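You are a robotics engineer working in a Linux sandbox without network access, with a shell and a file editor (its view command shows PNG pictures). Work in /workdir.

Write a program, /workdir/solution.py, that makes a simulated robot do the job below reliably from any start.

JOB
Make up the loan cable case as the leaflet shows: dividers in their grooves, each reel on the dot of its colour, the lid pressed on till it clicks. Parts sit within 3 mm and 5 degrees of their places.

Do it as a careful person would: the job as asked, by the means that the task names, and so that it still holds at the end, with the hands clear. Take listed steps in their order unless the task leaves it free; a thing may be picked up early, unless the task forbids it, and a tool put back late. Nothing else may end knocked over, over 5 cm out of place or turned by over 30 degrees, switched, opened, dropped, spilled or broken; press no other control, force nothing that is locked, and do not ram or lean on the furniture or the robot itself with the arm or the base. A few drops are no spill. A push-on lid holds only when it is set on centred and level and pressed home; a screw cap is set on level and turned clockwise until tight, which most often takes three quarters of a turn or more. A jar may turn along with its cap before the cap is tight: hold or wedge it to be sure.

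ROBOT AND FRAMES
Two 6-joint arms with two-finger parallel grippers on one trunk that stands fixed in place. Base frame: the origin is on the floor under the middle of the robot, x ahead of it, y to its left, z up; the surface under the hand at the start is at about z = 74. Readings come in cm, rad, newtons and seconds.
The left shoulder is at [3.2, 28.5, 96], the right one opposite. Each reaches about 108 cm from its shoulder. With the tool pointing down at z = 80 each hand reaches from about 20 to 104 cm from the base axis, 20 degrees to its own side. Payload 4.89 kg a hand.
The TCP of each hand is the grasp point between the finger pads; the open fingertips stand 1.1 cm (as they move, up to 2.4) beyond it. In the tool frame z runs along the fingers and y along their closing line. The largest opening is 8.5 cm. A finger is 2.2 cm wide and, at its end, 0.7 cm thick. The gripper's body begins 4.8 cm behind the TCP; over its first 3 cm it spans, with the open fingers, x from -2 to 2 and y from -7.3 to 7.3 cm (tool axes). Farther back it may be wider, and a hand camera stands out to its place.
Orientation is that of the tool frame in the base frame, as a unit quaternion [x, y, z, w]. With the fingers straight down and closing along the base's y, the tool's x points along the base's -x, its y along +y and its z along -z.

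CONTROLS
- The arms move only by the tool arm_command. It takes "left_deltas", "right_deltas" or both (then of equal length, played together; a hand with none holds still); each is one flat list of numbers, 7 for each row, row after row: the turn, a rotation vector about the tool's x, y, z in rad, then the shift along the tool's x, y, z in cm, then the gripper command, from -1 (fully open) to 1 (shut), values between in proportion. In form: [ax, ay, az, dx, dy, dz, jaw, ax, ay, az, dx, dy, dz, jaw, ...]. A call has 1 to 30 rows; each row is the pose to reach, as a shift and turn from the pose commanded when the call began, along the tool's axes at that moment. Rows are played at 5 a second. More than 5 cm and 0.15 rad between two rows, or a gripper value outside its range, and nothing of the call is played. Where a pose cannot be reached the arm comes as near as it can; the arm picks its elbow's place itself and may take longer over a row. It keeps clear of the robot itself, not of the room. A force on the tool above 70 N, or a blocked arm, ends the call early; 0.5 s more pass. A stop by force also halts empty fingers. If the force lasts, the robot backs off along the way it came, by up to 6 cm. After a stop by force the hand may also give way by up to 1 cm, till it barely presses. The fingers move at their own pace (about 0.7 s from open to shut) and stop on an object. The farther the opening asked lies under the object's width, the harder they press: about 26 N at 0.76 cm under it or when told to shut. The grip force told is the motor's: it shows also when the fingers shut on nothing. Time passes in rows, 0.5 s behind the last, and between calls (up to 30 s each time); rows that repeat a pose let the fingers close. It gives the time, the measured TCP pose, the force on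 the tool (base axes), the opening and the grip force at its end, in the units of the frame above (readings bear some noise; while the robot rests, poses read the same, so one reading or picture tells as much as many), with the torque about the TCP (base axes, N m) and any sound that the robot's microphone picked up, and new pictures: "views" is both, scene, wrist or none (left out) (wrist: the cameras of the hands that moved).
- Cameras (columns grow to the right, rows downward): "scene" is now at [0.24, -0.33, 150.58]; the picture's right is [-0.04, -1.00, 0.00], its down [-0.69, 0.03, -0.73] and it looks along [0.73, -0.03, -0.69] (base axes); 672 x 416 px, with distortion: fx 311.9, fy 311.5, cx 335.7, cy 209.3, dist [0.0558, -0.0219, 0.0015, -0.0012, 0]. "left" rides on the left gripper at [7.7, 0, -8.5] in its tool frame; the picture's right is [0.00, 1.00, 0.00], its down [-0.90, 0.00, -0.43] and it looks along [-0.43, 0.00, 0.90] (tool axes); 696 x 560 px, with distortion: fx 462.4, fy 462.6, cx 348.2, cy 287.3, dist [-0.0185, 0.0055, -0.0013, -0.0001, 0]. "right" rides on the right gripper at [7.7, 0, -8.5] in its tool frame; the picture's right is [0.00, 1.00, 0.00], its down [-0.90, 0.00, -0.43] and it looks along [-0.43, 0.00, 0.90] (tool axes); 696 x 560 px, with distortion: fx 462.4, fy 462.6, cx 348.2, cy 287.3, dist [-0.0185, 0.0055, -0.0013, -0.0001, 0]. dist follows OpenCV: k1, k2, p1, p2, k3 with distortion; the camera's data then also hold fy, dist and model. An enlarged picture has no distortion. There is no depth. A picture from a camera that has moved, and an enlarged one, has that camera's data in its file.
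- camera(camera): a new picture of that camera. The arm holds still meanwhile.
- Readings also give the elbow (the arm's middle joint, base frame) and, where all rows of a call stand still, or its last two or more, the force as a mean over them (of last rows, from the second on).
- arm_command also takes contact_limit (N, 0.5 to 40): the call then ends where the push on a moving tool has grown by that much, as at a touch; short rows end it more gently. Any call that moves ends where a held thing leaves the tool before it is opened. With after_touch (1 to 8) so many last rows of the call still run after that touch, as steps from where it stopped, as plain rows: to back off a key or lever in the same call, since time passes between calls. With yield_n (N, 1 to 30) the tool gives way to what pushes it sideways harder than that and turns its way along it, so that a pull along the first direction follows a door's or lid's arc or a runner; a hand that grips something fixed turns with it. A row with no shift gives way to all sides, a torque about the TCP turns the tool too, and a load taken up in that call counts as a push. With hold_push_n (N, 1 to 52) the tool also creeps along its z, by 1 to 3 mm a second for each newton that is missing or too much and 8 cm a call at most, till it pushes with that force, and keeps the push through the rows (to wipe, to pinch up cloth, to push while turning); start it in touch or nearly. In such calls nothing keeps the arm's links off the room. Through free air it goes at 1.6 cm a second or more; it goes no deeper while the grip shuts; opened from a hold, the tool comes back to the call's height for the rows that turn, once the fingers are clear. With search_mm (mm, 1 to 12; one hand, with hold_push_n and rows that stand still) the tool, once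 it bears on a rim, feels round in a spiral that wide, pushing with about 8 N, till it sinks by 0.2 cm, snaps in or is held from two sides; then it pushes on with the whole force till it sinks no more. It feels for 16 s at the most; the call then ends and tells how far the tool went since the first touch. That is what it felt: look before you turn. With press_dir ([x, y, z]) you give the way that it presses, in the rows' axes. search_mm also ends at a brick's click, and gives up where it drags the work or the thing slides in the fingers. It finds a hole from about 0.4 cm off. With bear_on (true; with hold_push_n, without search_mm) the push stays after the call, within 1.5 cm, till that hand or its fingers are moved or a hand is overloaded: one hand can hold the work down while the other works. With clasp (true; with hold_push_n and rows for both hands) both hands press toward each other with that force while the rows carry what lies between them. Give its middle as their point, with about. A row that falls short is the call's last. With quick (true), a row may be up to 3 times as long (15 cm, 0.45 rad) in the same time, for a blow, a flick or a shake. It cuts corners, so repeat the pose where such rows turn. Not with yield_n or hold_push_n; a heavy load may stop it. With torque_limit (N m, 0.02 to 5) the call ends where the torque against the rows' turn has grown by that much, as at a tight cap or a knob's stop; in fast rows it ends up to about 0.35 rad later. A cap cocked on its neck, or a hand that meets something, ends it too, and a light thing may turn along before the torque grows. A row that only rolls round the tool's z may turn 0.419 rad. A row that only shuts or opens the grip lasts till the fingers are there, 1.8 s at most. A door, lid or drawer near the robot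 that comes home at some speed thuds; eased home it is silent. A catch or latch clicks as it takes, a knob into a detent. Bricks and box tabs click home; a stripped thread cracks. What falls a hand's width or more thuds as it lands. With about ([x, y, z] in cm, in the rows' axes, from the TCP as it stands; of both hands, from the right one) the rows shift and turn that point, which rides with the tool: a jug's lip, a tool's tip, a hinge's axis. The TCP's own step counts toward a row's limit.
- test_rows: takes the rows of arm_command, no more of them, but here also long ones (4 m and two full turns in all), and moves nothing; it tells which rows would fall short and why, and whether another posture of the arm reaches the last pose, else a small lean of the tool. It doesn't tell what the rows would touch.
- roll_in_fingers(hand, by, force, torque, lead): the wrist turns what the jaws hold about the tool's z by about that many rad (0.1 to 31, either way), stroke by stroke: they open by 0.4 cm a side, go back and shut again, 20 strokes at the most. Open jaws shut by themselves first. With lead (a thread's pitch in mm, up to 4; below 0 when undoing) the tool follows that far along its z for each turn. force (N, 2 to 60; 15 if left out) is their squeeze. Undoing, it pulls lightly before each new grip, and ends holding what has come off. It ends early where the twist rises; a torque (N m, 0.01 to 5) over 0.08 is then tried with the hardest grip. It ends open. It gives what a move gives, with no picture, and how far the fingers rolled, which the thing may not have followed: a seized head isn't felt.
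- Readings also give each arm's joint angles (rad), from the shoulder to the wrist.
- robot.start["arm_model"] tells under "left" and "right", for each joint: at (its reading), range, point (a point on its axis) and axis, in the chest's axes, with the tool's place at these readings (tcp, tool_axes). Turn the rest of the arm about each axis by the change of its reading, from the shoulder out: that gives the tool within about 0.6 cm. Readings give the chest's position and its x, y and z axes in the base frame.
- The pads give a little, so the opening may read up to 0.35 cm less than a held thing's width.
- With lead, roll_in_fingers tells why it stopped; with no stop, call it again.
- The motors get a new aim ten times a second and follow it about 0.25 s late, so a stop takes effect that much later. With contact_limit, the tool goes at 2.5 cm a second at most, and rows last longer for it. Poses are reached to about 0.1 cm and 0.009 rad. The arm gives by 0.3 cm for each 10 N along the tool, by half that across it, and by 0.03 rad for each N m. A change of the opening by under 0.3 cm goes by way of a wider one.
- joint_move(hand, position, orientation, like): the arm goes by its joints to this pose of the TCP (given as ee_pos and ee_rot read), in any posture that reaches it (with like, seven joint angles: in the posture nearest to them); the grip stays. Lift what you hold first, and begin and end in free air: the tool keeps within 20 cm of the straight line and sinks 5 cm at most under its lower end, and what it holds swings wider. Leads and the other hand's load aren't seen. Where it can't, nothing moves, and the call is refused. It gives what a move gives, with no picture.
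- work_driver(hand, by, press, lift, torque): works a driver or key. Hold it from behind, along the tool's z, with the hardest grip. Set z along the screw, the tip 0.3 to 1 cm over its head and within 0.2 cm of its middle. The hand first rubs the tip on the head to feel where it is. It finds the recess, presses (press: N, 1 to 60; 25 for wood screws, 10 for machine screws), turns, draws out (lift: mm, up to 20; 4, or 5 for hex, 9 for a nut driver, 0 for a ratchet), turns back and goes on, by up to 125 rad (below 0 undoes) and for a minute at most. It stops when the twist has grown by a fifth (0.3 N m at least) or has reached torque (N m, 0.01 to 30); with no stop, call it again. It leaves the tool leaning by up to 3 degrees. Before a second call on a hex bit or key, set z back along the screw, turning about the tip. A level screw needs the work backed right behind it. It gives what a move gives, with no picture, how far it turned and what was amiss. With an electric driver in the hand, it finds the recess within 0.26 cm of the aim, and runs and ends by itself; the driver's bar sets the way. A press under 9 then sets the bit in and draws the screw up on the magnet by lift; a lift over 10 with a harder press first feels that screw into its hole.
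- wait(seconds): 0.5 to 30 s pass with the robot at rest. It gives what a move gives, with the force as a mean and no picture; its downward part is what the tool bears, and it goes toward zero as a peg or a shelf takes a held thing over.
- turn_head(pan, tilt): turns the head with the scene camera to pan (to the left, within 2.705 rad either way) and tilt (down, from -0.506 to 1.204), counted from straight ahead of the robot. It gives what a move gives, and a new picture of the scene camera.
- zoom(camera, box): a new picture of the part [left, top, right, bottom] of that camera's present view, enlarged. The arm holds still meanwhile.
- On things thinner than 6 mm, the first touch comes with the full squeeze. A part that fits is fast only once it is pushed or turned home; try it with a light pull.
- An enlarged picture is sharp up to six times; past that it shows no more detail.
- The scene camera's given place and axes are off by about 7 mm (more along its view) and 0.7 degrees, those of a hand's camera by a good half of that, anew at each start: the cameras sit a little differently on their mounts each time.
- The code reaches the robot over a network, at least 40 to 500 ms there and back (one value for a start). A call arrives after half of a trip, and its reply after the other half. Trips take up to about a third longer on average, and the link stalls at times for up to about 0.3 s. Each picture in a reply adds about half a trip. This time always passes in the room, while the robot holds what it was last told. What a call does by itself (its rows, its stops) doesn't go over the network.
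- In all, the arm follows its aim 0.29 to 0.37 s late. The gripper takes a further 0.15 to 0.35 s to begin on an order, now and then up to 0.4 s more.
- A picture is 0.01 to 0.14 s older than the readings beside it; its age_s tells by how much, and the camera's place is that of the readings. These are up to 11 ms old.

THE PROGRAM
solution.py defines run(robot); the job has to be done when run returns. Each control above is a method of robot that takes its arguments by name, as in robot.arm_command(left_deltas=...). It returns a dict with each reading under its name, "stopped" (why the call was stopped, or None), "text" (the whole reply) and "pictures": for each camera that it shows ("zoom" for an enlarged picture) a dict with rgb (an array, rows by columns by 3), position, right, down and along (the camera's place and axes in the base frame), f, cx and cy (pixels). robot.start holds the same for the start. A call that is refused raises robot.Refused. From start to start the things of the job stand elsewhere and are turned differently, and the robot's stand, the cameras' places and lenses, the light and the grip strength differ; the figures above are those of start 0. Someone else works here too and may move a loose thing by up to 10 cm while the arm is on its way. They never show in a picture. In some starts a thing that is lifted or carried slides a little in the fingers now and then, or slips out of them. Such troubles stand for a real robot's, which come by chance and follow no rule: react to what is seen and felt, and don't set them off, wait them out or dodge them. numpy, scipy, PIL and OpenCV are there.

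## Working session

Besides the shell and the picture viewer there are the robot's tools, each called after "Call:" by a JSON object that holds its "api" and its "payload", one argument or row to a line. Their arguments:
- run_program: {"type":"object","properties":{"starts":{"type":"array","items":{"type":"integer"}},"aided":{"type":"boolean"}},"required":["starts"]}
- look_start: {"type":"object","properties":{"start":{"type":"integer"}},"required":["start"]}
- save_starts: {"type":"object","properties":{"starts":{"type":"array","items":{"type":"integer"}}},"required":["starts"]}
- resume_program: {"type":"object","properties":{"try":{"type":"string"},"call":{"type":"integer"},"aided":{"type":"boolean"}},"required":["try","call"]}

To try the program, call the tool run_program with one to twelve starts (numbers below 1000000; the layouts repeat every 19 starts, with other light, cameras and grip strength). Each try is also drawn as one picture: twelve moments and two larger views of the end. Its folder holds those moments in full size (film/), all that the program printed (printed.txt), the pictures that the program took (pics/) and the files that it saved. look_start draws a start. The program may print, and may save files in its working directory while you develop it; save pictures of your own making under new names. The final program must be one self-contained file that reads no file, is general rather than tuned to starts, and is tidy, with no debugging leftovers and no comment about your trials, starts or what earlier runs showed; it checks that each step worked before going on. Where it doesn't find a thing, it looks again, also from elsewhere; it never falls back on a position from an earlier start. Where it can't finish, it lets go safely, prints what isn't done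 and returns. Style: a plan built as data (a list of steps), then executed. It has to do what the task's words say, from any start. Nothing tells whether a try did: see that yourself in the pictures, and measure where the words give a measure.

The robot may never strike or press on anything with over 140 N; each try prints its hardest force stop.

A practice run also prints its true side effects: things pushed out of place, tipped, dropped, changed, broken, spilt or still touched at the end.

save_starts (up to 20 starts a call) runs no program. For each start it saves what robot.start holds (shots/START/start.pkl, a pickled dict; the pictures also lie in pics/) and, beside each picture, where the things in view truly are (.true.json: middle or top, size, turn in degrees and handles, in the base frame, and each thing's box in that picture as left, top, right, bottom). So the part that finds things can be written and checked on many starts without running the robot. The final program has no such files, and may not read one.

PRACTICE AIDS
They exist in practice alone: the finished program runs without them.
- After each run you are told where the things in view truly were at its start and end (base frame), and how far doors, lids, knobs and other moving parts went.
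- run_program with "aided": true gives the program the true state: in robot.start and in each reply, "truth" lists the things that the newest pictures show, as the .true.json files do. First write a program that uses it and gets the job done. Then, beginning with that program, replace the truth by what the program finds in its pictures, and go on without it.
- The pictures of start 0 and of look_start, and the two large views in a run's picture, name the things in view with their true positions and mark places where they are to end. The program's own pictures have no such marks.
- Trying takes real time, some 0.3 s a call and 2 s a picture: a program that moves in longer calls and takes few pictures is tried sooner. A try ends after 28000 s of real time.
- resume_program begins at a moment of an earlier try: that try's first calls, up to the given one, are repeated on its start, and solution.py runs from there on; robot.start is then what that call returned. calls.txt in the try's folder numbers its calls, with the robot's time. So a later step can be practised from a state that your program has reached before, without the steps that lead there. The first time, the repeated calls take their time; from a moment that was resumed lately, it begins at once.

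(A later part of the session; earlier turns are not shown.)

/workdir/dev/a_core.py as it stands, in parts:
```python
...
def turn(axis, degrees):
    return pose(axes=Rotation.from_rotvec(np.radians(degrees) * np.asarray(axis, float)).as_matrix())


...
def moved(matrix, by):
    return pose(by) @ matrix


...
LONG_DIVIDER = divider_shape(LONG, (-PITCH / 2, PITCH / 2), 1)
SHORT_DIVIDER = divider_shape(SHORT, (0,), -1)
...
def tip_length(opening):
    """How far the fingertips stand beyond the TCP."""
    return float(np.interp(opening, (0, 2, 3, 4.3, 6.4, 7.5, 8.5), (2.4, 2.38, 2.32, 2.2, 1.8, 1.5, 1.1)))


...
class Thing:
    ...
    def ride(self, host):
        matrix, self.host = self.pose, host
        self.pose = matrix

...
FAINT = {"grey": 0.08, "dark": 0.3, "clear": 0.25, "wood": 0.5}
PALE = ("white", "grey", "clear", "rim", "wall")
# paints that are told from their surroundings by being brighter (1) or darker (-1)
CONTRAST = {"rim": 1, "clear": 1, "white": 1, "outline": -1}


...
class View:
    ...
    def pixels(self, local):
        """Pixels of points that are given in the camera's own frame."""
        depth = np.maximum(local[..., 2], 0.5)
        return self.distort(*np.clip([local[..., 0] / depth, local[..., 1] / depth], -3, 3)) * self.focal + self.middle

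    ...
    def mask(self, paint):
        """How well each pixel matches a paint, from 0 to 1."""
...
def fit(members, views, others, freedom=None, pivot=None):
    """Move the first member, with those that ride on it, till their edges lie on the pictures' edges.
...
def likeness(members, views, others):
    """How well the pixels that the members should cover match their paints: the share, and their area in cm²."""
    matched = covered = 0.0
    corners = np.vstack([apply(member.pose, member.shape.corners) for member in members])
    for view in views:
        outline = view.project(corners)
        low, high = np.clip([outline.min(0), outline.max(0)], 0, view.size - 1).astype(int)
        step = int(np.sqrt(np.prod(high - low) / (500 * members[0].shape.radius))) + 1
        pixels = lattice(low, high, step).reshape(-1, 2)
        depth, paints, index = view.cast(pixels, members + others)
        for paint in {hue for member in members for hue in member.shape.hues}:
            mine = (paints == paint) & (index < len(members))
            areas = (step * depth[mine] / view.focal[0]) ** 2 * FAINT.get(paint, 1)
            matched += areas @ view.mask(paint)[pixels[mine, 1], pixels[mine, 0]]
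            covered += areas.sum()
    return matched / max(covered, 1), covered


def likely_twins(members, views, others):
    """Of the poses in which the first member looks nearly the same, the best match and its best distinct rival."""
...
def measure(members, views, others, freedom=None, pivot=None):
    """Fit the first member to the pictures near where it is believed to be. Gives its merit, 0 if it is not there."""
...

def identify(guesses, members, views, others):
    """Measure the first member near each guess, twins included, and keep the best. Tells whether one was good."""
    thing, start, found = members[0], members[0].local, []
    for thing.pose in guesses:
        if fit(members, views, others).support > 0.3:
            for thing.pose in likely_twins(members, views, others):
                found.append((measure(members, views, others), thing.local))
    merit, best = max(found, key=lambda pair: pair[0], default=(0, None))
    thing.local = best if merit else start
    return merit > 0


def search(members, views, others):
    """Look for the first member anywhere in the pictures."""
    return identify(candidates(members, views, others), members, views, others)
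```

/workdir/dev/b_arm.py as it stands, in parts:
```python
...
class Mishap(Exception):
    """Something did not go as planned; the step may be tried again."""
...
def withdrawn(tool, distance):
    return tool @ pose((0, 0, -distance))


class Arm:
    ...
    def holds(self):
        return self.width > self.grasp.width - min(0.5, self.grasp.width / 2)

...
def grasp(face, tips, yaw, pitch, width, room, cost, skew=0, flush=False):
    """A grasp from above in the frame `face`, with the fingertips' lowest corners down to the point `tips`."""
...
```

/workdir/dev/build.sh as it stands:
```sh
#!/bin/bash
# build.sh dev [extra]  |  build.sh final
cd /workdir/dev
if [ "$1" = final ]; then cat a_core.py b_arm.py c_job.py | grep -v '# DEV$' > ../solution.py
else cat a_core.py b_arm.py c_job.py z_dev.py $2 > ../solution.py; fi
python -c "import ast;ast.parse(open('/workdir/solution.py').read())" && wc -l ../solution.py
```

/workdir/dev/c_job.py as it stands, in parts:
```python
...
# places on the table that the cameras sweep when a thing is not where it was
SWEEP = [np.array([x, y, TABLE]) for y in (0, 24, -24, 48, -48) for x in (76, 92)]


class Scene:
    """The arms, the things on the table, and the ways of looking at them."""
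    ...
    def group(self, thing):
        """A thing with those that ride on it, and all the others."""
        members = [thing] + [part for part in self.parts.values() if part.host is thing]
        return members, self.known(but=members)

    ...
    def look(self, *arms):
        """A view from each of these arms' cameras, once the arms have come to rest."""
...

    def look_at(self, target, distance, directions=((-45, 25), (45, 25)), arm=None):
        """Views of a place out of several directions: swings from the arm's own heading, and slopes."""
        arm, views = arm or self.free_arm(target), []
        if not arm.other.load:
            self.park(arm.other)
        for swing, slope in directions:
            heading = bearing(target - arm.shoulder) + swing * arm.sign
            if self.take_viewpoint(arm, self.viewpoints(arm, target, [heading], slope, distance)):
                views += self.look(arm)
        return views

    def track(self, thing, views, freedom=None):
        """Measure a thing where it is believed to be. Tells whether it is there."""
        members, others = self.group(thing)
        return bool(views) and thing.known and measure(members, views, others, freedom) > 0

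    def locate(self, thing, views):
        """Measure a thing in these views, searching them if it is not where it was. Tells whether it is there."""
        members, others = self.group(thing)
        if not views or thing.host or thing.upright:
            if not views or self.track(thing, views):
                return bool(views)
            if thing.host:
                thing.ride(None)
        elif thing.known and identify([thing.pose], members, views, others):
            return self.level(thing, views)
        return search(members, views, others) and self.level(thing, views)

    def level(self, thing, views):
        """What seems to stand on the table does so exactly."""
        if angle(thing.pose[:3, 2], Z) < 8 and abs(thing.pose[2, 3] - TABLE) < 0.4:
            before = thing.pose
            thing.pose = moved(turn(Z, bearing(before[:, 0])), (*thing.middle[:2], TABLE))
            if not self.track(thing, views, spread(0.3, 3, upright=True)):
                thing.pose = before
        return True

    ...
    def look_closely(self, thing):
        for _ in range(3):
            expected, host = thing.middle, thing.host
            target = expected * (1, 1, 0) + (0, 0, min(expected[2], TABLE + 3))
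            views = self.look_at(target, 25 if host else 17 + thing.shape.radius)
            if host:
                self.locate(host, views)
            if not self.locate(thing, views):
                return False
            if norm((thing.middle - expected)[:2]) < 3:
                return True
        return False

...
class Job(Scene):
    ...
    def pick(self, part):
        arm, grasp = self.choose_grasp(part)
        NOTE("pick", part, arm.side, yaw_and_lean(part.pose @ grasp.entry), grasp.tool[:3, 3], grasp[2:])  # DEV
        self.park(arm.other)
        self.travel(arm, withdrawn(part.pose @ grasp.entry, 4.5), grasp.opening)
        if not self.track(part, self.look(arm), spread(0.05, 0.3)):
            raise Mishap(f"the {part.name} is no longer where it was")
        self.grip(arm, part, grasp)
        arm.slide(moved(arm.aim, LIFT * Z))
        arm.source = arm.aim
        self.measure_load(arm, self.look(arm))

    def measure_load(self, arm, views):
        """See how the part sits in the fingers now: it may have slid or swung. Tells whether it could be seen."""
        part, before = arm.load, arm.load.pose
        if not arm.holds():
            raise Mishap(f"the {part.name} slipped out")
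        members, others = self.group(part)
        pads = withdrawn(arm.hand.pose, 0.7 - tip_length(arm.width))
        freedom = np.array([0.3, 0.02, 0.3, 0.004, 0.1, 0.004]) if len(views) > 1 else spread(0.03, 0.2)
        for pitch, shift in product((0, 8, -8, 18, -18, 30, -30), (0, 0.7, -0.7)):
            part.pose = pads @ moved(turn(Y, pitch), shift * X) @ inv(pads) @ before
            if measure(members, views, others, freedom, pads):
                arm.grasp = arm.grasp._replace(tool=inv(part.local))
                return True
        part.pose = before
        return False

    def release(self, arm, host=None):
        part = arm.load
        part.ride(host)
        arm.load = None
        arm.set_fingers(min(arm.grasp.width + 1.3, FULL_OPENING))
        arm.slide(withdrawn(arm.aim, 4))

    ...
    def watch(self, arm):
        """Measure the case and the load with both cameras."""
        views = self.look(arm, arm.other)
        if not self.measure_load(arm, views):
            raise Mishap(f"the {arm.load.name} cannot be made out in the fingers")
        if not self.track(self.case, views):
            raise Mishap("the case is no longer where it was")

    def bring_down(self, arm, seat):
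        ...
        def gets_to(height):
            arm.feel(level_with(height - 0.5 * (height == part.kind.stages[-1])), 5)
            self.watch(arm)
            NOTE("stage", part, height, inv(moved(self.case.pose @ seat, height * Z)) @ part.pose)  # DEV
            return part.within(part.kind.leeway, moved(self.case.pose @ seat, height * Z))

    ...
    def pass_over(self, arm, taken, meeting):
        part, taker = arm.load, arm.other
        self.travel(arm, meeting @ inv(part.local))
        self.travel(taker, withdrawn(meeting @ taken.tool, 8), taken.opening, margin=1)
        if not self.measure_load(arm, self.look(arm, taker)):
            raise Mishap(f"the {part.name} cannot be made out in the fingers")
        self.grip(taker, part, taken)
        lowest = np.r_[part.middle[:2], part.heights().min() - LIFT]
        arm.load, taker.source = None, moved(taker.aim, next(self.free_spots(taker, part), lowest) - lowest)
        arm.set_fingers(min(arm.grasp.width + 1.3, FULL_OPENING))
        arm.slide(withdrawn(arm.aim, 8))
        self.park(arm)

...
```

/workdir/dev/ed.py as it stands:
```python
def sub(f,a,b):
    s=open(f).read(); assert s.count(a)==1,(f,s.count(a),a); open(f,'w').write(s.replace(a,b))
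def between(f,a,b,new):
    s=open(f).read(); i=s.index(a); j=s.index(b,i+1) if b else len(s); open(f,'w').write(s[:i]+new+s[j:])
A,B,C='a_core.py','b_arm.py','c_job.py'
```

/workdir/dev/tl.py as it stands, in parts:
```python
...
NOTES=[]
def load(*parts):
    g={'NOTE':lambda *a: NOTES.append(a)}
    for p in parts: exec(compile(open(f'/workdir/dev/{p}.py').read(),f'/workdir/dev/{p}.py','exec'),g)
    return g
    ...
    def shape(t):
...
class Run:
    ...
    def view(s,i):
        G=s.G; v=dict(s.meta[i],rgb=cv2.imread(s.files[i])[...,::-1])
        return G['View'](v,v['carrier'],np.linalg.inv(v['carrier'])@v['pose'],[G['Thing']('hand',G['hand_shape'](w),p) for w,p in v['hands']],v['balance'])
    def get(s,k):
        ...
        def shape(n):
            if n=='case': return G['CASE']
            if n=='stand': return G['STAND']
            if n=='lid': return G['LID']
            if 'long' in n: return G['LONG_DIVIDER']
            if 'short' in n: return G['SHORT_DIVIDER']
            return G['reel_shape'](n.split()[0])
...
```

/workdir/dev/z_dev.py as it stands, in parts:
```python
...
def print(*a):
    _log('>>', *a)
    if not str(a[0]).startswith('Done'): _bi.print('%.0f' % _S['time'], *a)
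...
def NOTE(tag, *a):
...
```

```bash
cd /workdir/dev; sed -n 325,366p a_core.py; cat ../runs/010_start5/out.txt | cut -c1-220 | tail -130 | head -90
```

```text
def window(values, span, softness):
    return np.clip(np.minimum(values - span[0], span[1] - values) / softness + 0.5, 0, 1)


def lattice(low, high, step):
    """Pixels on a square grid, row after row."""
    u, v = np.meshgrid(*(np.arange(a, b, step) for a, b in zip(low, high)))
    return np.stack([u, v], -1)


class View:
    """One picture with its camera, which sits at `mount` on a `carrier` pose. `hands` may hide things in it."""

    def __init__(self, picture, carrier, mount, hands, balance=None):
        self.rgb = picture["rgb"].astype(np.float32)
        self.size = np.array(self.rgb.shape[1::-1])
        self.focal = np.array([picture["f"], picture["fy"]])
        self.middle = np.array([picture["cx"], picture["cy"]])
        self.lens = picture["dist"]
        self.carrier, self.pose, self.hands, self.masks = carrier, carrier @ mount, hands, {}
        self.balance = self.table_colour() / TABLE_TINT if balance is None else balance

    def distort(self, x, y):
        k1, k2, p1, p2, k3 = self.lens
        r = np.minimum(x * x + y * y, 2)
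        gain = 1 + r * (k1 + r * (k2 + r * k3)) + 2 * (p1 * y + p2 * x)
        return np.stack([x * gain + p2 * r, y * gain + p1 * r], -1)

    def pixels(self, local):
        """Pixels of points that are given in the camera's own frame."""
        depth = np.maximum(local[..., 2], 0.5)
        return self.distort(*np.clip([local[..., 0] / depth, local[..., 1] / depth], -3, 3)) * self.focal + self.middle

    def project(self, points):
        return self.pixels(apply(inv(self.pose), points))

    def rays(self, pixels):
        """Directions through pixels, scaled to one unit of depth."""
        xy = wanted = (pixels - self.middle) / self.focal
        for _ in range(2):
            xy = xy + wanted - self.distort(*xy.T)
        return np.column_stack([xy, np.ones(len(xy))]) @ self.pose[:3, :3].T
 824.8   measure#307 white reel sup 0.57 n 90 share 0.16 bal 13.2 [89.45 -5.53 75.61] err [-0.45 -0.43 -0.29] yaw 1.2 tilt 7.5/0
 824.8   measure#308 white reel sup 0.89 n 173 share 0.23 bal 15.2 [89.81 -5.12 75.9 ] err [-0.09 -0.02  0.  ] yaw 0.9 tilt 0.3/0
 824.8   measure#309 white reel sup 0.55 n 91 share 0.19 bal 15.1 [90.38 -4.24 76.03] err [0.48 0.86 0.13] yaw 1.4 tilt 10.0/0
 824.8   measure#310 white reel sup 0.95 n 184 share 0.23 bal 15.4 [89.82 -5.1  75.95] err [-0.08 -0.    0.05] yaw 1.0 tilt 1.9/0
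 824.8   measure#311 white reel sup 0.93 n 180 share 0.24 bal 15.3 [89.82 -5.1  75.94] err [-0.08 -0.    0.04] yaw 1.0 tilt 2.4/0
 824.8   measure#312 white reel sup 0.90 n 175 share 0.24 bal 15.4 [89.82 -5.1  75.95] err [-0.08  0.    0.05] yaw 1.0 tilt 2.5/0
 824.8   measure#313 white reel sup 0.52 n 89 share 0.17 bal 12.4 [89.46 -5.71 75.55] err [-0.44 -0.61 -0.35] yaw 1.2 tilt 6.3/0
 824.8   measure#314 white reel sup 0.87 n 169 share 0.23 bal 15.2 [89.81 -5.13 75.86] err [-0.09 -0.03 -0.04] yaw 1.0 tilt 3.5/0
 824.8   measure#315 white reel sup 0.45 n 79 share 0.18 bal 14.8 [90.41 -4.19 75.71] err [ 0.51  0.91 -0.19] yaw 1.2 tilt 7.3/0
 824.8   measure#316 white reel sup 0.86 n 169 share 0.23 bal 15.4 [89.81 -5.12 75.78] err [-0.09 -0.02 -0.12] yaw 1.2 tilt 7.8/0
 824.8   measure#317 white reel sup 0.75 n 141 share 0.21 bal 15.1 [89.82 -5.13 76.14] err [-0.08 -0.03  0.24] yaw 1.8 tilt 15.2/0
 824.8   measure#318 white reel sup 0.90 n 175 share 0.23 bal 15.5 [89.82 -5.1  75.95] err [-0.08  0.    0.05] yaw 1.0 tilt 2.7/0
 824.8   measure#319 white reel sup 0.45 n 63 share 0.19 bal 11.9 [89.36 -5.79 76.  ] err [-0.54 -0.69  0.1 ] yaw 3.8 tilt 26.9/0
 824.8   measure#320 white reel sup 0.59 n 108 share 0.21 bal 15.9 [89.97 -4.9  75.83] err [ 0.07  0.2  -0.07] yaw 2.7 tilt 21.2/0
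 824.8   measure#321 white reel sup 0.36 n 67 share 0.18 bal 14.9 [90.52 -4.02 76.  ] err [0.62 1.08 0.1 ] yaw 2.0 tilt 16.1/0
 824.8   measure#322 white reel sup 0.87 n 170 share 0.23 bal 15.4 [89.81 -5.12 75.79] err [-0.09 -0.02 -0.11] yaw 1.3 tilt 9.0/0
 824.8   measure#323 white reel sup 0.61 n 76 share 0.24 bal 11.5 [89.56 -5.48 75.6 ] err [-0.34 -0.38 -0.3 ] yaw 3.6 tilt 26.0/0
 824.8   measure#324 white reel sup 0.89 n 175 share 0.23 bal 15.4 [89.83 -5.1  75.95] err [-0.07  0.    0.05] yaw 1.0 tilt 2.9/0
 824.8   measure#325 white reel sup 0.41 n 58 share 0.17 bal 11.8 [89.27 -5.94 76.1 ] err [-0.63 -0.84  0.2 ] yaw 4.1 tilt 28.5/0
 824.8 >> Trying again: the white reel cannot be made out in the fingers.
 828.8     play#436 r 3  [89.69 -5.34 83.03] yaw -123 [ 0. 13.] e [0.02 0.11 0.01] 0.2 w 1.58 F [-0.1, -1.0, -0.4]  
 833.9     play#437 r 21  [ 74.59 -21.39  82.92] yaw 1 [-0.  8.] e [-0.05  0.14 -0.1 ] 0.5 w 1.58 F [-0.4, -0.9, -1.1]  
 837.7     play#438 r 15 {'contact_limit': 4} [ 74.62 -21.36  78.52] yaw 2 [-0.  8.] e [-0.02  0.17  0.7 ] 0.3 w 1.58 F [-0.8, -0.3, 0.1] stopped in row 15 (right hand): the force on the tool changed by as much as 
 839.5     play#439 r 3  [ 74.62 -21.36  78.56] yaw 2 [-0.  8.] e [-0.02  0.17  0.04] 0.3 w 2.82 F [-0.3, -0.2, -0.6]  
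 841.0     play#440 r 3  [ 75.13 -21.32  82.53] yaw 2 [-0.  8.] e [-0.04  0.19  0.05] 0.3 w 2.89 F [0.3, 0.2, 0.0]  
 844.3     play#441 l 12  [57.58 37.87 98.39] yaw 0 [-0.  1.] e [-0.42 -0.13  0.39] 1.0 w 8.49 F [-0.7, 0.5, -0.4]  
 848.8     play#442 r 15  [83.1  -3.06 95.  ] yaw 75 [ 0. -1.] e [-0.03  0.18 -0.02] 0.3 w 8.53 F [0.2, -0.3, 0.7]  
 854.2     play#445 r 15  [81.24  0.09 95.13] yaw -13 [-0. -1.] e [-0.03  0.14  0.1 ] 0.4 w 8.53 F [0.2, 0.3, -0.4]  
 855.5   measure#326 case sup 0.92 n 1695 share 0.85 bal 154.6 [83.88 -0.54 75.8 ] err [-0.02  0.06 -0.  ] yaw 0.3 tilt 0.0/0
 855.5   LOCATE case True err [-0.02  0.06 -0.  ] yaw 0.3 tilt 0.0/0
 859.6     play#448 r 14  [ 74.89 -20.65  87.36] yaw 64 [0. 1.] e [-0.06  0.11  0.06] 0.1 w 8.53 F [0.4, -0.4, -0.5]  
 865.4     play#451 r 17  [ 75.25 -21.64  87.37] yaw -33 [-0.  2.] e [-0.05  0.19  0.07] 0.2 w 8.53 F [0.7, 0.3, -0.6]  
 866.7   measure#327 white reel sup 0.99 n 416 share 0.87 bal 29.5 [ 74.59 -21.37  75.49] err [-0.01  0.03  0.09] yaw 0.5 tilt 2.5/0
 866.7   measure#328 white reel sup 0.75 n 319 share 0.76 bal 29.4 [ 74.59 -21.34  75.48] err [-0.01  0.06  0.08] yaw 179.5 tilt 3.9/0
 866.7   measure#329 white reel sup 0.96 n 397 share 0.87 bal 29.6 [ 74.61 -21.37  75.45] err [0.01 0.03 0.05] yaw 0.9 tilt 0.0/0
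 866.7   LOCATE white reel True err [0.01 0.03 0.05] yaw 0.9 tilt 0.0/0
 866.7   pick white reel right (np.float64(9.902834825961513), array([ 0.  ,  0.14, -0.  ])) [ 0.06 -0.07  4.36] (1.6, 3.2, 1.0, False)
 870.7     play#454 r 10  [ 75.24 -21.12  82.82] yaw 10 [-0.  8.] e [-0.08  0.12 -0.  ] 0.3 w 3.16 F [-0.2, -0.4, 0.4]  
 872.0   measure#330 white reel sup 1.00 n 199 share 0.88 bal 14.2 [ 74.58 -21.38  75.5 ] err [-0.02  0.02  0.1 ] yaw 0.9 tilt 0.3/0
 873.5     play#457 r 2  [ 74.92 -21.15  80.94] yaw 10 [-0.  8.] e [-0.07  0.15  0.05] 0.3 w 3.16 F [-0.3, -0.8, -1.2]  
 876.0     play#458 r 8 {'contact_limit': 3} [ 74.57 -21.19  78.47] yaw 10 [-0.  8.] e [-0.09  0.17  0.06] 0.3 w 3.16 F [-0.2, 0.2, -0.2]  
 877.9     play#459 r 3  [ 74.58 -21.19  78.48] yaw 10 [-0.  8.] e [-0.08  0.17  0.07] 0.3 w 1.58 F [1.2, 0.1, 0.0]  
 879.5     play#460 r 4  [ 74.63 -21.17  83.06] yaw 10 [-0.  8.] e [-0.03  0.19  0.05] 0.3 w 1.58 F [-0.4, -0.9, -1.1]  
 880.8   measure#331 white reel sup 0.98 n 124 share 0.74 bal 10.1 [ 74.59 -21.2   80.16] err [-0.01 -0.    0.16] yaw 0.7 tilt 0.4/0
 886.0     play#463 r 20  [89.88 -4.93 83.39] yaw -113 [0. 8.] e [-0.03  0.07  0.14] 0.3 w 1.58 F [-0.7, -0.3, 0.6]  
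 889.3     play#464 l 12  [ 75.1    3.74 101.22] yaw -30 [  0. -26.] e [-0.09 -0.03  0.03] 1.1 w 8.49 F [0.0, -0.6, 0.0]  
 890.6   measure#332 white reel sup 0.93 n 239 share 0.53 bal 20.4 [89.86 -4.89 80.43] err [-0.04  0.01  0.03] yaw 0.3 tilt 0.9/1
 890.6   measure#333 case sup 0.71 n 915 share 0.78 bal 147.5 [83.8  -0.62 75.8 ] err [-0.1  -0.02 -0.  ] yaw 0.1 tilt 0.0/0
 893.8     play#468 r 8  [89.83 -4.94 82.52] yaw -113 [0. 9.] e [0.03 0.17 0.07] 0.1 w 1.58 F [-0.3, 0.1, -0.6]  
 893.8   settle [-0.18  0.04  0.04] [-0.08 -0.01 -0.11]
 896.5     play#469 r 9  [89.86 -5.14 82.47] yaw -113 [0. 9.] e [0.08 0.13 0.08] 0.4 w 1.58 F [-0.2, -0.3, -0.1]  
 896.5   settle [ 0.   -0.06  0.02] [-0.24  0.02 -0.12]
 899.8     play#470 r 12 {'contact_limit': 5} [89.84 -5.11 78.84] yaw -113 [-0.  9.] e [0.06 0.16 0.61] 0.3 w 1.58 F [0.1, -0.1, 0.5] stopped in row 12 (right hand): the force on the tool changed by as much as 
 901.1   measure#334 white reel sup 0.89 n 170 share 0.26 bal 16.1 [89.84 -5.03 75.92] err [-0.06 -0.03  0.02] yaw 0.0 tilt 1.7/0
 901.1   measure#335 white reel sup 0.50 n 79 share 0.21 bal 15.9 [90.03 -4.62 75.76] err [ 0.13  0.38 -0.14] yaw 0.1 tilt 4.0/0
 901.1   measure#336 white reel sup 0.57 n 91 share 0.18 bal 13.9 [89.56 -5.63 75.89] err [-0.34 -0.63 -0.01] yaw 0.8 tilt 13.4/0
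 901.1   measure#337 white reel sup 0.86 n 169 share 0.27 bal 15.8 [89.84 -5.04 75.88] err [-0.06 -0.04 -0.02] yaw 0.0 tilt 1.4/0
 901.1   measure#338 white reel sup 0.52 n 80 share 0.21 bal 14.0 [90.22 -4.12 75.62] err [ 0.32  0.88 -0.28] yaw 0.1 tilt 2.8/0
 901.1   measure#339 white reel sup 0.90 n 176 share 0.27 bal 16.1 [89.84 -5.03 75.92] err [-0.06 -0.03  0.02] yaw -0.0 tilt 1.3/0
 901.1   measure#340 white reel sup 0.89 n 170 share 0.26 bal 16.0 [89.84 -5.03 75.91] err [-0.06 -0.03  0.01] yaw 0.0 tilt 2.1/0
 901.1   measure#341 white reel sup 0.73 n 149 share 0.25 bal 15.6 [89.86 -4.99 75.72] err [-0.04  0.01 -0.18] yaw 0.4 tilt 9.2/0
 901.1   measure#342 white reel sup 0.45 n 69 share 0.18 bal 13.2 [89.59 -5.71 75.93] err [-0.31 -0.71  0.03] yaw 0.3 tilt 7.0/0
 901.1   measure#343 white reel sup 0.87 n 170 share 0.26 bal 15.8 [89.86 -5.01 75.81] err [-0.04 -0.01 -0.09] yaw 0.3 tilt 7.5/0
 901.1   measure#344 white reel sup 0.50 n 80 share 0.21 bal 13.7 [90.22 -4.12 75.57] err [ 0.32  0.88 -0.33] yaw 0.1 tilt 1.7/0
 901.1   measure#345 white reel sup 0.85 n 169 share 0.25 bal 15.9 [89.85 -5.02 75.82] err [-0.05 -0.02 -0.08] yaw 0.3 tilt 7.4/0
 901.1   measure#346 white reel sup 0.71 n 143 share 0.26 bal 14.6 [89.77 -5.23 75.78] err [-0.13 -0.23 -0.12] yaw 0.8 tilt 13.8/0
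 901.1   measure#347 white reel sup 0.87 n 168 share 0.27 bal 15.9 [89.84 -5.03 75.91] err [-0.06 -0.03  0.01] yaw 0.0 tilt 2.5/0
 901.1   measure#348 white reel sup 0.40 n 67 share 0.18 bal 11.7 [89.45 -5.92 76.04] err [-0.45 -0.92  0.14] yaw 1.7 tilt 20.2/0
 901.1   measure#349 white reel sup 0.64 n 114 share 0.24 bal 16.0 [89.97 -4.79 75.8 ] err [ 0.07  0.21 -0.1 ] yaw 1.7 tilt 19.5/0
 901.1   measure#350 white reel sup 0.34 n 71 share 0.18 bal 15.0 [90.36 -3.77 75.62] err [ 0.46  1.23 -0.28] yaw 2.9 tilt 24.9/0
 901.1   measure#351 white reel sup 0.85 n 166 share 0.25 bal 16.1 [89.85 -5.02 75.82] err [-0.05 -0.02 -0.08] yaw 0.4 tilt 8.4/0
 901.1   measure#352 white reel sup 0.47 n 65 share 0.27 bal 11.0 [89.64 -5.52 75.72] err [-0.26 -0.52 -0.18] yaw 4.2 tilt 30.7/0
 901.1   measure#353 white reel sup 0.72 n 142 share 0.23 bal 16.1 [89.87 -4.97 76.11] err [-0.03  0.03  0.21] yaw 0.1 tilt 5.2/0
 901.1   measure#354 white reel sup 0.43 n 63 share 0.18 bal 11.5 [89.44 -5.98 76.05] err [-0.46 -0.98  0.15] yaw 2.9 tilt 25.9/0
 901.1 >> Trying again: the white reel cannot be made out in the fingers.
 905.3     play#475 r 3  [89.82 -5.08 83.01] yaw -113 [-0.  9.] e [ 0.04  0.19 -0.  ] 0.3 w 1.58 F [-0.9, -0.8, -0.2]  
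 910.4     play#476 r 21  [ 74.65 -21.18  82.95] yaw 10 [0. 8.] e [-0.01  0.18 -0.06] 0.2 w 1.58 F [0.5, 0.5, 0.0]  
 913.6     play#477 l 12  [83.    1.15 95.1 ] yaw -69 [1. 2.] e [-0.23  0.22 -0.04] 1.0 w 8.49 F [0.1, -0.2, 0.0]  
 919.3     play#480 l 16  [81.78 -1.26 95.02] yaw 22 [-0.  2.] e [-0.12  0.11 -0.08] 1.2 w 8.49 F [-0.2, -0.2, 0.6]  
 920.5   measure#355 case sup 0.92 n 1633 share 0.84 bal 147.9 [83.88 -0.56 75.8 ] err [-0.02  0.04 -0.  ] yaw -0.4 tilt 0.0/0
 920.5   LOCATE case True err [-0.02  0.04 -0.  ] yaw -0.4 tilt 0.0/0
 924.7     play#483 l 14  [57.45 37.76 98.45] yaw 1 [-0.  1.] e [-0.55 -0.24  0.45] 1.2 w 8.49 F [0.1, -1.0, 1.0]  
 929.8     play#484 r 21  [89.84 -4.98 83.26] yaw -113 [-0.  9.] e [-0.01  0.13 -0.04] 0.2 w 1.58 F [0.4, 0.9, -0.2]  
 933.1     play#485 l 12  [ 74.14   2.63 100.95] yaw -25 [  0. -26.] e [-0.13 -0.01  0.15] 1.3 w 8.49 F [0.0, 1.1, -0.6]  
 934.4   measure#356 white reel sup 0.94 n 242 share 0.59 bal 20.6 [89.83 -4.93 80.29] err [-0.07 -0.03 -0.01] yaw -0.2 tilt 1.3/0
 934.4   measure#357 case sup 0.76 n 968 share 0.79 bal 147.6 [83.82 -0.63 75.8 ] err [-0.08 -0.03 -0.  ] yaw 0.1 tilt 0.0/0
 937.7     play#489 r 8  [89.8  -5.05 82.49] yaw -113 [ 0. 11.] e [-0.01  0.12  0.01] 0.1 w 1.58 F [0.5, 0.0, 0.1]  
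 937.7   settle [-0.1   0.06 -0.01] [-0.13  0.02  0.06]
 940.4     play#490 r 9  [89.8  -5.12 82.47] yaw -113 [-0. 11.] e [-0.02  0.15  0.  ] 0.4 w 1.58 F [0.3, 0.3, -1.2]  
 940.4   settle [-0.04  0.03 -0.01] [ 0.18  0.05 -0.48]
```

```bash
cd /workdir/dev; cat > /tmp/e.py <<'EOF'
from ed import *
sub(A,'''PALE = ("white", "grey", "clear", "rim", "wall")
''','''PALE = ("white", "grey", "clear", "rim", "wall")
# what a paint may look like in the shadow of a hand
SHADED = {"white": "grey"}
''')
sub(A,'''matched += areas @ view.mask(paint)[pixels[mine, 1], pixels[mine, 0]]''','''matched += areas @ view.mask(SHADED.get(paint, paint))[pixels[mine, 1], pixels[mine, 0]]''')
between(A,'def identify(','def search(','''def best_of(guesses, members, views, others, freedom=None, pivot=None):
    """Measure the first member near each guess and keep the best. Tells whether one was good."""
    thing, start, found = members[0], members[0].local, []
    for thing.pose in guesses:
        found.append((measure(members, views, others, freedom, pivot), thing.local))
    merit, best = max(found, key=lambda pair: pair[0], default=(0, None))
    thing.local = best if merit else start
    return merit > 0


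def identify(guesses, members, views, others):
    """The same, for guesses that may have taken the thing for one of its twins."""
    thing, start, twins = members[0], members[0].local, []
    for thing.pose in guesses:
        if fit(members, views, others).support > 0.3:
            twins += likely_twins(members, views, others)
    thing.local = start
    return best_of(twins, members, views, others)


''')
between(C,'    def locate(','    def level(','''    def locate(self, thing, views):
        """Measure a thing in these views, searching them if it is not where it was. Tells whether it is there."""
        members, others = self.group(thing)
        if not views:
            return False
        if thing.host or thing.upright:
            if self.track(thing, views):
                return True
            thing.ride(None)
        elif thing.known and identify([thing.pose], members, views, others):
            return self.level(thing, views)
        return search(members, views, others) and self.level(thing, views)

''')
between(C,'        arm.source = arm.aim\n','    def release(','''        arm.source = arm.aim
        if not arm.holds():
            raise Mishap(f"the {part.name} slipped out")

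    def measure_load(self, arm, views):
        """See how the part sits in the fingers now: it may have slid or swung between the pads."""
        part = arm.load
        if not arm.holds():
            raise Mishap(f"the {part.name} slipped out")
        members, others = self.group(part)
        pads = withdrawn(arm.hand.pose, 0.7 - tip_length(arm.width))
        freedom = np.array([0.3, 0.02, 0.3, 0.004, 0.1, 0.004])
        for slips in (product((0, 5, -5), (0,)), product((0, 10, -10, 19, -19, 30, -30), (0, 0.7, -0.7))):
            guesses = [pads @ moved(turn(Y, pitch), shift * X) @ inv(pads) @ part.pose for pitch, shift in slips]
            if best_of(guesses, members, views, others, freedom, pads):
                arm.grasp = arm.grasp._replace(tool=inv(part.local))
                return
        raise Mishap(f"the {part.name} cannot be made out in the fingers")

''')
sub(C,'''        if not self.measure_load(arm, views):
            raise Mishap(f"the {arm.load.name} cannot be made out in the fingers")
''','''        self.measure_load(arm, views)
''')
sub(C,'''        if not self.measure_load(arm, self.look(arm, taker)):
            raise Mishap(f"the {part.name} cannot be made out in the fingers")
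''','''        self.measure_load(arm, self.look(arm, taker))
''')
sub(C,'''            self.watch(arm)
            NOTE("stage"''','''            if not part.kind.stands:
                self.watch(arm)
            NOTE("stage"''')
sub(C,'''            views = self.look_at(target, 25 if host else 17 + thing.shape.radius)
''','''            # A thin plate needs a low view as well, or its height and lean stay uncertain.
            directions = ABOVE + LOW * (thing.shape in (LONG_DIVIDER, SHORT_DIVIDER))
            views = self.look_at(target, 25 if host else 17 + thing.shape.radius, directions)
''')
sub(C,'directions=((-45, 25), (45, 25)), arm=None','directions=ABOVE, arm=None')
sub(C,'''for x in (76, 92)]
''','''for x in (76, 92)]
# directions to look from: the swing from the arm's own heading, and the slope from the vertical
ABOVE, LOW = ((-45, 25), (45, 25)), ((0, 52),)
''')
sub(C,'''"""Views of a place out of several directions: swings from the arm's own heading, and slopes."""''','''"""Views of a place out of several directions."""''')
EOF
python /tmp/e.py; cat > t_w2.py <<'EOF'
from tl import *
G=load('a_core'); globals().update(G)
for run in ('010_start5','010_start9'):
    R=Run(G,run); seen=set()
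    for k,r in enumerate(R.recs):
        if r['members'][0]['name']!='white reel' or r['kind']!='measure' or tuple(r['views']) in seen: continue
        seen.add(tuple(r['views']))
        members,views,others,r=R.get(k)
        m=measure(members,views,others,r['freedom'],r['pivot']); n=NOTES[-1]
        s='%s %d views %s old %.2f/%.2f new %.2f/%.2f'%(run,k,r['views'],r['result'][1],r['result'][3],n[2],n[4])
        P=members[0].pose; sh=[]
        for t in range(0,360,45):
            members[0].pose=P@turn(Z,t); sh.append(likeness(members,views,others)[0])
        print(s,np.array(sh))
        if len(seen)>13: break
EOF
python t_w2.py
```

```text
010_start5 4 views [5, 6, 12, 13] old 0.69/0.79 new 0.69/0.79 [0.79 0.71 0.63 0.7  0.77 0.68 0.62 0.7 ]
010_start5 84 views [58, 59] old 1.00/0.88 new 1.00/0.88 [0.88 0.73 0.66 0.75 0.77 0.76 0.68 0.75]
010_start5 87 views [60] old 0.99/0.84 new 0.99/0.84 [0.84 0.68 0.62 0.68 0.74 0.73 0.66 0.69]
010_start5 88 views [61] old 0.91/0.76 new 0.91/0.76 [0.76 0.62 0.62 0.69 0.71 0.62 0.74 0.79]
010_start5 89 views [62, 63] old 0.93/0.52 new 0.93/0.52 [0.52 0.48 0.51 0.48 0.44 0.46 0.5  0.54]
010_start5 91 views [64, 65] old 0.86/0.21 new 0.86/0.21 [0.23 0.19 0.19 0.19 0.16 0.18 0.21 0.25]
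010_start5 113 views [68, 69] old 0.89/0.48 new 0.89/0.48 [0.48 0.46 0.47 0.46 0.4  0.44 0.47 0.52]
010_start5 115 views [70, 71] old 0.82/0.22 new 0.82/0.22 [0.22 0.18 0.17 0.17 0.14 0.19 0.2  0.24]
010_start5 137 views [74, 75] old 0.92/0.51 new 0.92/0.51 [0.51 0.47 0.5  0.46 0.43 0.46 0.5  0.54]
010_start5 139 views [76, 77] old 0.92/0.20 new 0.92/0.20 [0.21 0.16 0.17 0.15 0.15 0.17 0.21 0.22]
010_start5 161 views [80, 81] old 0.98/0.86 new 0.98/0.86 [0.86 0.7  0.65 0.73 0.76 0.73 0.68 0.74]
010_start5 164 views [82] old 1.00/0.87 new 1.00/0.87 [0.87 0.71 0.65 0.71 0.76 0.75 0.67 0.72]
010_start5 165 views [83] old 0.97/0.75 new 0.97/0.75 [0.75 0.61 0.61 0.68 0.7  0.6  0.74 0.77]
010_start5 166 views [84, 85] old 0.94/0.49 new 0.94/0.49 [0.49 0.46 0.47 0.48 0.42 0.44 0.47 0.51]
010_start9 4 views [5, 6, 12, 13] old 0.93/0.77 new 0.93/0.77 [0.77 0.67 0.61 0.69 0.77 0.68 0.61 0.69]
010_start9 81 views [56, 57] old 0.99/0.89 new 0.99/0.89 [0.89 0.72 0.68 0.75 0.8  0.75 0.7  0.75]
010_start9 84 views [58] old 0.00/0.00 new 0.00/0.00 [0. 0. 0. 0. 0. 0. 0. 0.]
010_start9 85 views [59, 60] old 0.95/0.83 new 0.95/0.83 [0.83 0.71 0.62 0.72 0.79 0.71 0.63 0.7 ]
010_start9 91 views [61, 62] old 0.99/0.87 new 0.99/0.87 [0.87 0.71 0.65 0.73 0.75 0.74 0.67 0.74]
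010_start9 94 views [63] old 1.00/0.84 new 1.00/0.84 [0.84 0.67 0.62 0.69 0.74 0.71 0.67 0.72]
010_start9 95 views [64] old 0.98/0.74 new 0.98/0.74 [0.74 0.6  0.59 0.68 0.69 0.62 0.72 0.74]
010_start9 96 views [65, 66] old 0.84/0.54 new 0.84/0.54 [0.54 0.48 0.52 0.53 0.49 0.48 0.51 0.54]
010_start9 98 views [67, 68] old 0.83/0.27 new 0.83/0.27 [0.27 0.22 0.21 0.22 0.19 0.19 0.2  0.26]
010_start9 120 views [71, 72] old 0.89/0.48 new 0.89/0.48 [0.48 0.43 0.45 0.47 0.42 0.42 0.45 0.49]
010_start9 122 views [73, 74] old 0.86/0.24 new 0.86/0.24 [0.24 0.19 0.19 0.19 0.17 0.17 0.2  0.24]
010_start9 144 views [77, 78] old 0.88/0.47 new 0.88/0.47 [0.47 0.42 0.45 0.44 0.41 0.39 0.42 0.46]
010_start9 146 views [79, 80] old 0.84/0.26 new 0.84/0.26 [0.24 0.2  0.18 0.2  0.17 0.2  0.19 0.25]
010_start9 168 views [83, 84] old 1.00/0.86 new 1.00/0.86 [0.86 0.7  0.65 0.72 0.76 0.73 0.67 0.74]Traceback (most recent call last):
  File "/tmp/e.py", line 1, in <module>
    from ed import *
ModuleNotFoundError: No module named 'ed'
```

```bash
cd /workdir/dev; PYTHONPATH=. python /tmp/e.py && python t_w2.py
```

```text
010_start5 4 views [5, 6, 12, 13] old 0.69/0.79 new 0.69/0.86 [0.86 0.84 0.84 0.84 0.85 0.84 0.83 0.85]
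010_start5 84 views [58, 59] old 1.00/0.88 new 1.00/0.99 [0.99 0.91 0.87 0.92 0.96 0.93 0.85 0.89]
010_start5 87 views [60] old 0.99/0.84 new 0.99/0.99 [0.99 0.9  0.85 0.89 0.96 0.92 0.82 0.87]
010_start5 88 views [61] old 0.91/0.76 new 0.91/0.98 [0.98 0.9  0.88 0.91 0.97 0.87 0.89 0.96]
010_start5 89 views [62, 63] old 0.93/0.52 new 0.93/0.81 [0.81 0.75 0.77 0.75 0.73 0.75 0.78 0.82]
010_start5 91 views [64, 65] old 0.86/0.21 new 0.86/0.89 [0.89 0.8  0.76 0.81 0.82 0.8  0.86 0.9 ]
010_start5 113 views [68, 69] old 0.89/0.48 new 0.89/0.80 [0.8  0.77 0.76 0.76 0.73 0.76 0.77 0.83]
010_start5 115 views [70, 71] old 0.82/0.22 new 0.82/0.91 [0.91 0.82 0.79 0.82 0.84 0.82 0.85 0.91]
010_start5 137 views [74, 75] old 0.92/0.51 new 0.92/0.82 [0.82 0.77 0.78 0.75 0.76 0.77 0.79 0.84]
010_start5 139 views [76, 77] old 0.92/0.20 new 0.92/0.90 [0.9  0.84 0.79 0.83 0.85 0.84 0.87 0.93]
010_start5 161 views [80, 81] old 0.98/0.86 new 0.98/0.99 [0.99 0.9  0.88 0.92 0.97 0.93 0.86 0.89]
010_start5 164 views [82] old 1.00/0.87 new 1.00/0.98 [0.98 0.91 0.87 0.9  0.96 0.93 0.84 0.87]
010_start5 165 views [83] old 0.97/0.75 new 0.97/0.98 [0.98 0.89 0.87 0.91 0.96 0.86 0.9  0.95]
010_start5 166 views [84, 85] old 0.94/0.49 new 0.94/0.82 [0.82 0.76 0.76 0.76 0.73 0.75 0.78 0.83]
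010_start9 4 views [5, 6, 12, 13] old 0.93/0.77 new 0.93/0.91 [0.91 0.88 0.9  0.9  0.93 0.89 0.88 0.89]
010_start9 81 views [56, 57] old 0.99/0.89 new 0.99/0.99 [0.99 0.9  0.9  0.93 0.97 0.93 0.88 0.91]
010_start9 84 views [58] old 0.00/0.00 new 0.00/0.00 [0. 0. 0. 0. 0. 0. 0. 0.]
010_start9 85 views [59, 60] old 0.95/0.83 new 0.95/0.96 [0.96 0.89 0.89 0.93 0.95 0.91 0.86 0.91]
010_start9 91 views [61, 62] old 0.99/0.87 new 0.99/0.99 [0.99 0.9  0.89 0.92 0.97 0.93 0.86 0.9 ]
010_start9 94 views [63] old 1.00/0.84 new 1.00/0.99 [0.99 0.91 0.85 0.89 0.97 0.92 0.84 0.89]
010_start9 95 views [64] old 0.98/0.74 new 0.98/0.98 [0.98 0.89 0.84 0.91 0.95 0.85 0.9  0.94]
010_start9 96 views [65, 66] old 0.84/0.54 new 0.84/0.84 [0.84 0.77 0.77 0.8  0.79 0.77 0.79 0.83]
010_start9 98 views [67, 68] old 0.83/0.27 new 0.83/0.88 [0.88 0.81 0.79 0.88 0.84 0.79 0.82 0.89]
010_start9 120 views [71, 72] old 0.89/0.48 new 0.89/0.82 [0.82 0.76 0.74 0.79 0.76 0.76 0.77 0.83]
010_start9 122 views [73, 74] old 0.86/0.24 new 0.86/0.89 [0.89 0.8  0.78 0.85 0.84 0.79 0.83 0.89]
010_start9 144 views [77, 78] old 0.88/0.47 new 0.88/0.79 [0.79 0.74 0.73 0.77 0.75 0.73 0.76 0.8 ]
010_start9 146 views [79, 80] old 0.84/0.26 new 0.84/0.90 [0.9  0.81 0.77 0.86 0.86 0.81 0.82 0.9 ]
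010_start9 168 views [83, 84] old 1.00/0.86 new 1.00/0.99 [0.99 0.91 0.88 0.92 0.96 0.93 0.86 0.9 ]
```

```bash
cd /workdir/dev; cat > /tmp/e.py <<'EOF'
from ed import *
sub(A,'''# what a paint may look like in the shadow of a hand
''','''# what a paint may look like in shadow, on a part that is in the hand or in the case
''')
sub(A,'''            matched += areas @ view.mask(SHADED.get(paint, paint))[pixels[mine, 1], pixels[mine, 0]]''','''            mask = view.mask(SHADED.get(paint, paint) if members[0].host else paint)
            matched += areas @ mask[pixels[mine, 1], pixels[mine, 0]]''')
EOF
PYTHONPATH=. python /tmp/e.py; ./build.sh dev
```

```text
1585 ../solution.py
```

Call:
{"api": "run_program", "payload": {
  "starts": [5],
  "aided": true
}}

```text
start 5: the program ran to its end; ended at 1676 s after 859 calls; force stops 0; side effects: none; picture: runs/011_start5/film.png
truly, at the start (base frame, cm): loan cable case middle [83.9, -0.5, 75.8], turned -64.0 degrees; yellow cable reel middle [70.9, -31.2, 75.4], turned -142.0 degrees; green cable reel middle [81.8, -18.3, 75.4], turned -61.0 degrees; white cable reel middle [68.7, -19.6, 75.4], turned 66.0 degrees; blue cable reel middle [95.5, -33.2, 75.4], turned 127.0 degrees; orange cable reel middle [96.5, -17.6, 75.4], turned -93.0 degrees; red cable reel middle [83.9, -32.6, 75.4], turned -47.0 degrees; long divider middle [76.5, 24.7, 76.5], turned -84.0 degrees; short divider middle [67.5, 23.8, 76.5], turned -84.0 degrees; short divider middle [72.0, 24.2, 76.5], turned -84.0 degrees; clear case lid middle [90.1, 25.9, 75.3], turned -101.0 degrees; divider stand middle [72.0, 24.2, 75.0], turned -84.0 degrees
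truly, at the end (base frame, cm): loan cable case middle [83.8, -0.3, 75.8], turned -64.0 degrees; yellow cable reel middle [83.9, 7.1, 75.8], turned -66.0 degrees; green cable reel middle [86.9, 1.3, 75.8], turned -65.0 degrees; white cable reel middle [89.7, -4.9, 75.8], turned -63.0 degrees; blue cable reel middle [77.9, 4.2, 75.8], turned -65.0 degrees; orange cable reel middle [80.9, -1.7, 75.8], turned -65.0 degrees; red cable reel middle [83.8, -7.7, 75.8], turned -65.0 degrees; long divider middle [83.8, -0.3, 75.7], turned 116.0 degrees; short divider middle [82.3, 2.7, 75.7], turned 26.0 degrees; short divider middle [85.3, -3.3, 75.7], turned -154.0 degrees; clear case lid middle [89.4, 16.4, 77.4], turned -89.0 degrees; divider stand middle [71.7, 24.2, 75.0], turned -84.0 degrees
130 Trying again: the long divider slipped out.
166 Trying again: the long divider slipped out.
222 Trying again: the fingers missed the long divider.
257 Trying again: the fingers missed the long divider.
290 Trying again: the fingers missed the long divider.
325 Trying again: the fingers missed the long divider.
359 Trying again: the fingers missed the long divider.
393 Trying again: the fingers missed the long divider.
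428 Trying again: the fingers missed the long divider.
465 Trying again: the fingers missed the long divider.
571 The long divider caught on its way in; lifting it again.
770 Trying again: the fingers missed the white reel.
1022 Trying again: the orange reel slipped out.
1247 Trying again: the case is no longer where it was.
1278 Trying again: the case is no longer where it was.
1310 Trying again: the case is no longer where it was.
1375 Trying again: the case is no longer where it was.
1407 Trying again: the case is no longer where it was.
1438 Trying again: the case is no longer where it was.
1500 Trying again: the case is no longer where it was.
1531 Trying again: the case is no longer where it was.
1560 Trying again: the case is no longer where it was.
1616 Trying again: the left arm stopped short: stopped in row 4 (left hand): the held thing left the tool; the commanded pose is now the measured one.
1636 Trying again: the lid is no longer where it was.
1663 Trying again: the left arm stopped short: stopped in row 10 (left hand): the held thing left the tool; the commanded pose is now the measured one.
1663 Stopping: too many mishaps while trying to press the lid on till it clicks.
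1676 Not done: press the lid on till it clicks.
END t=1676 calls=859 pics=212 cpu=105
```

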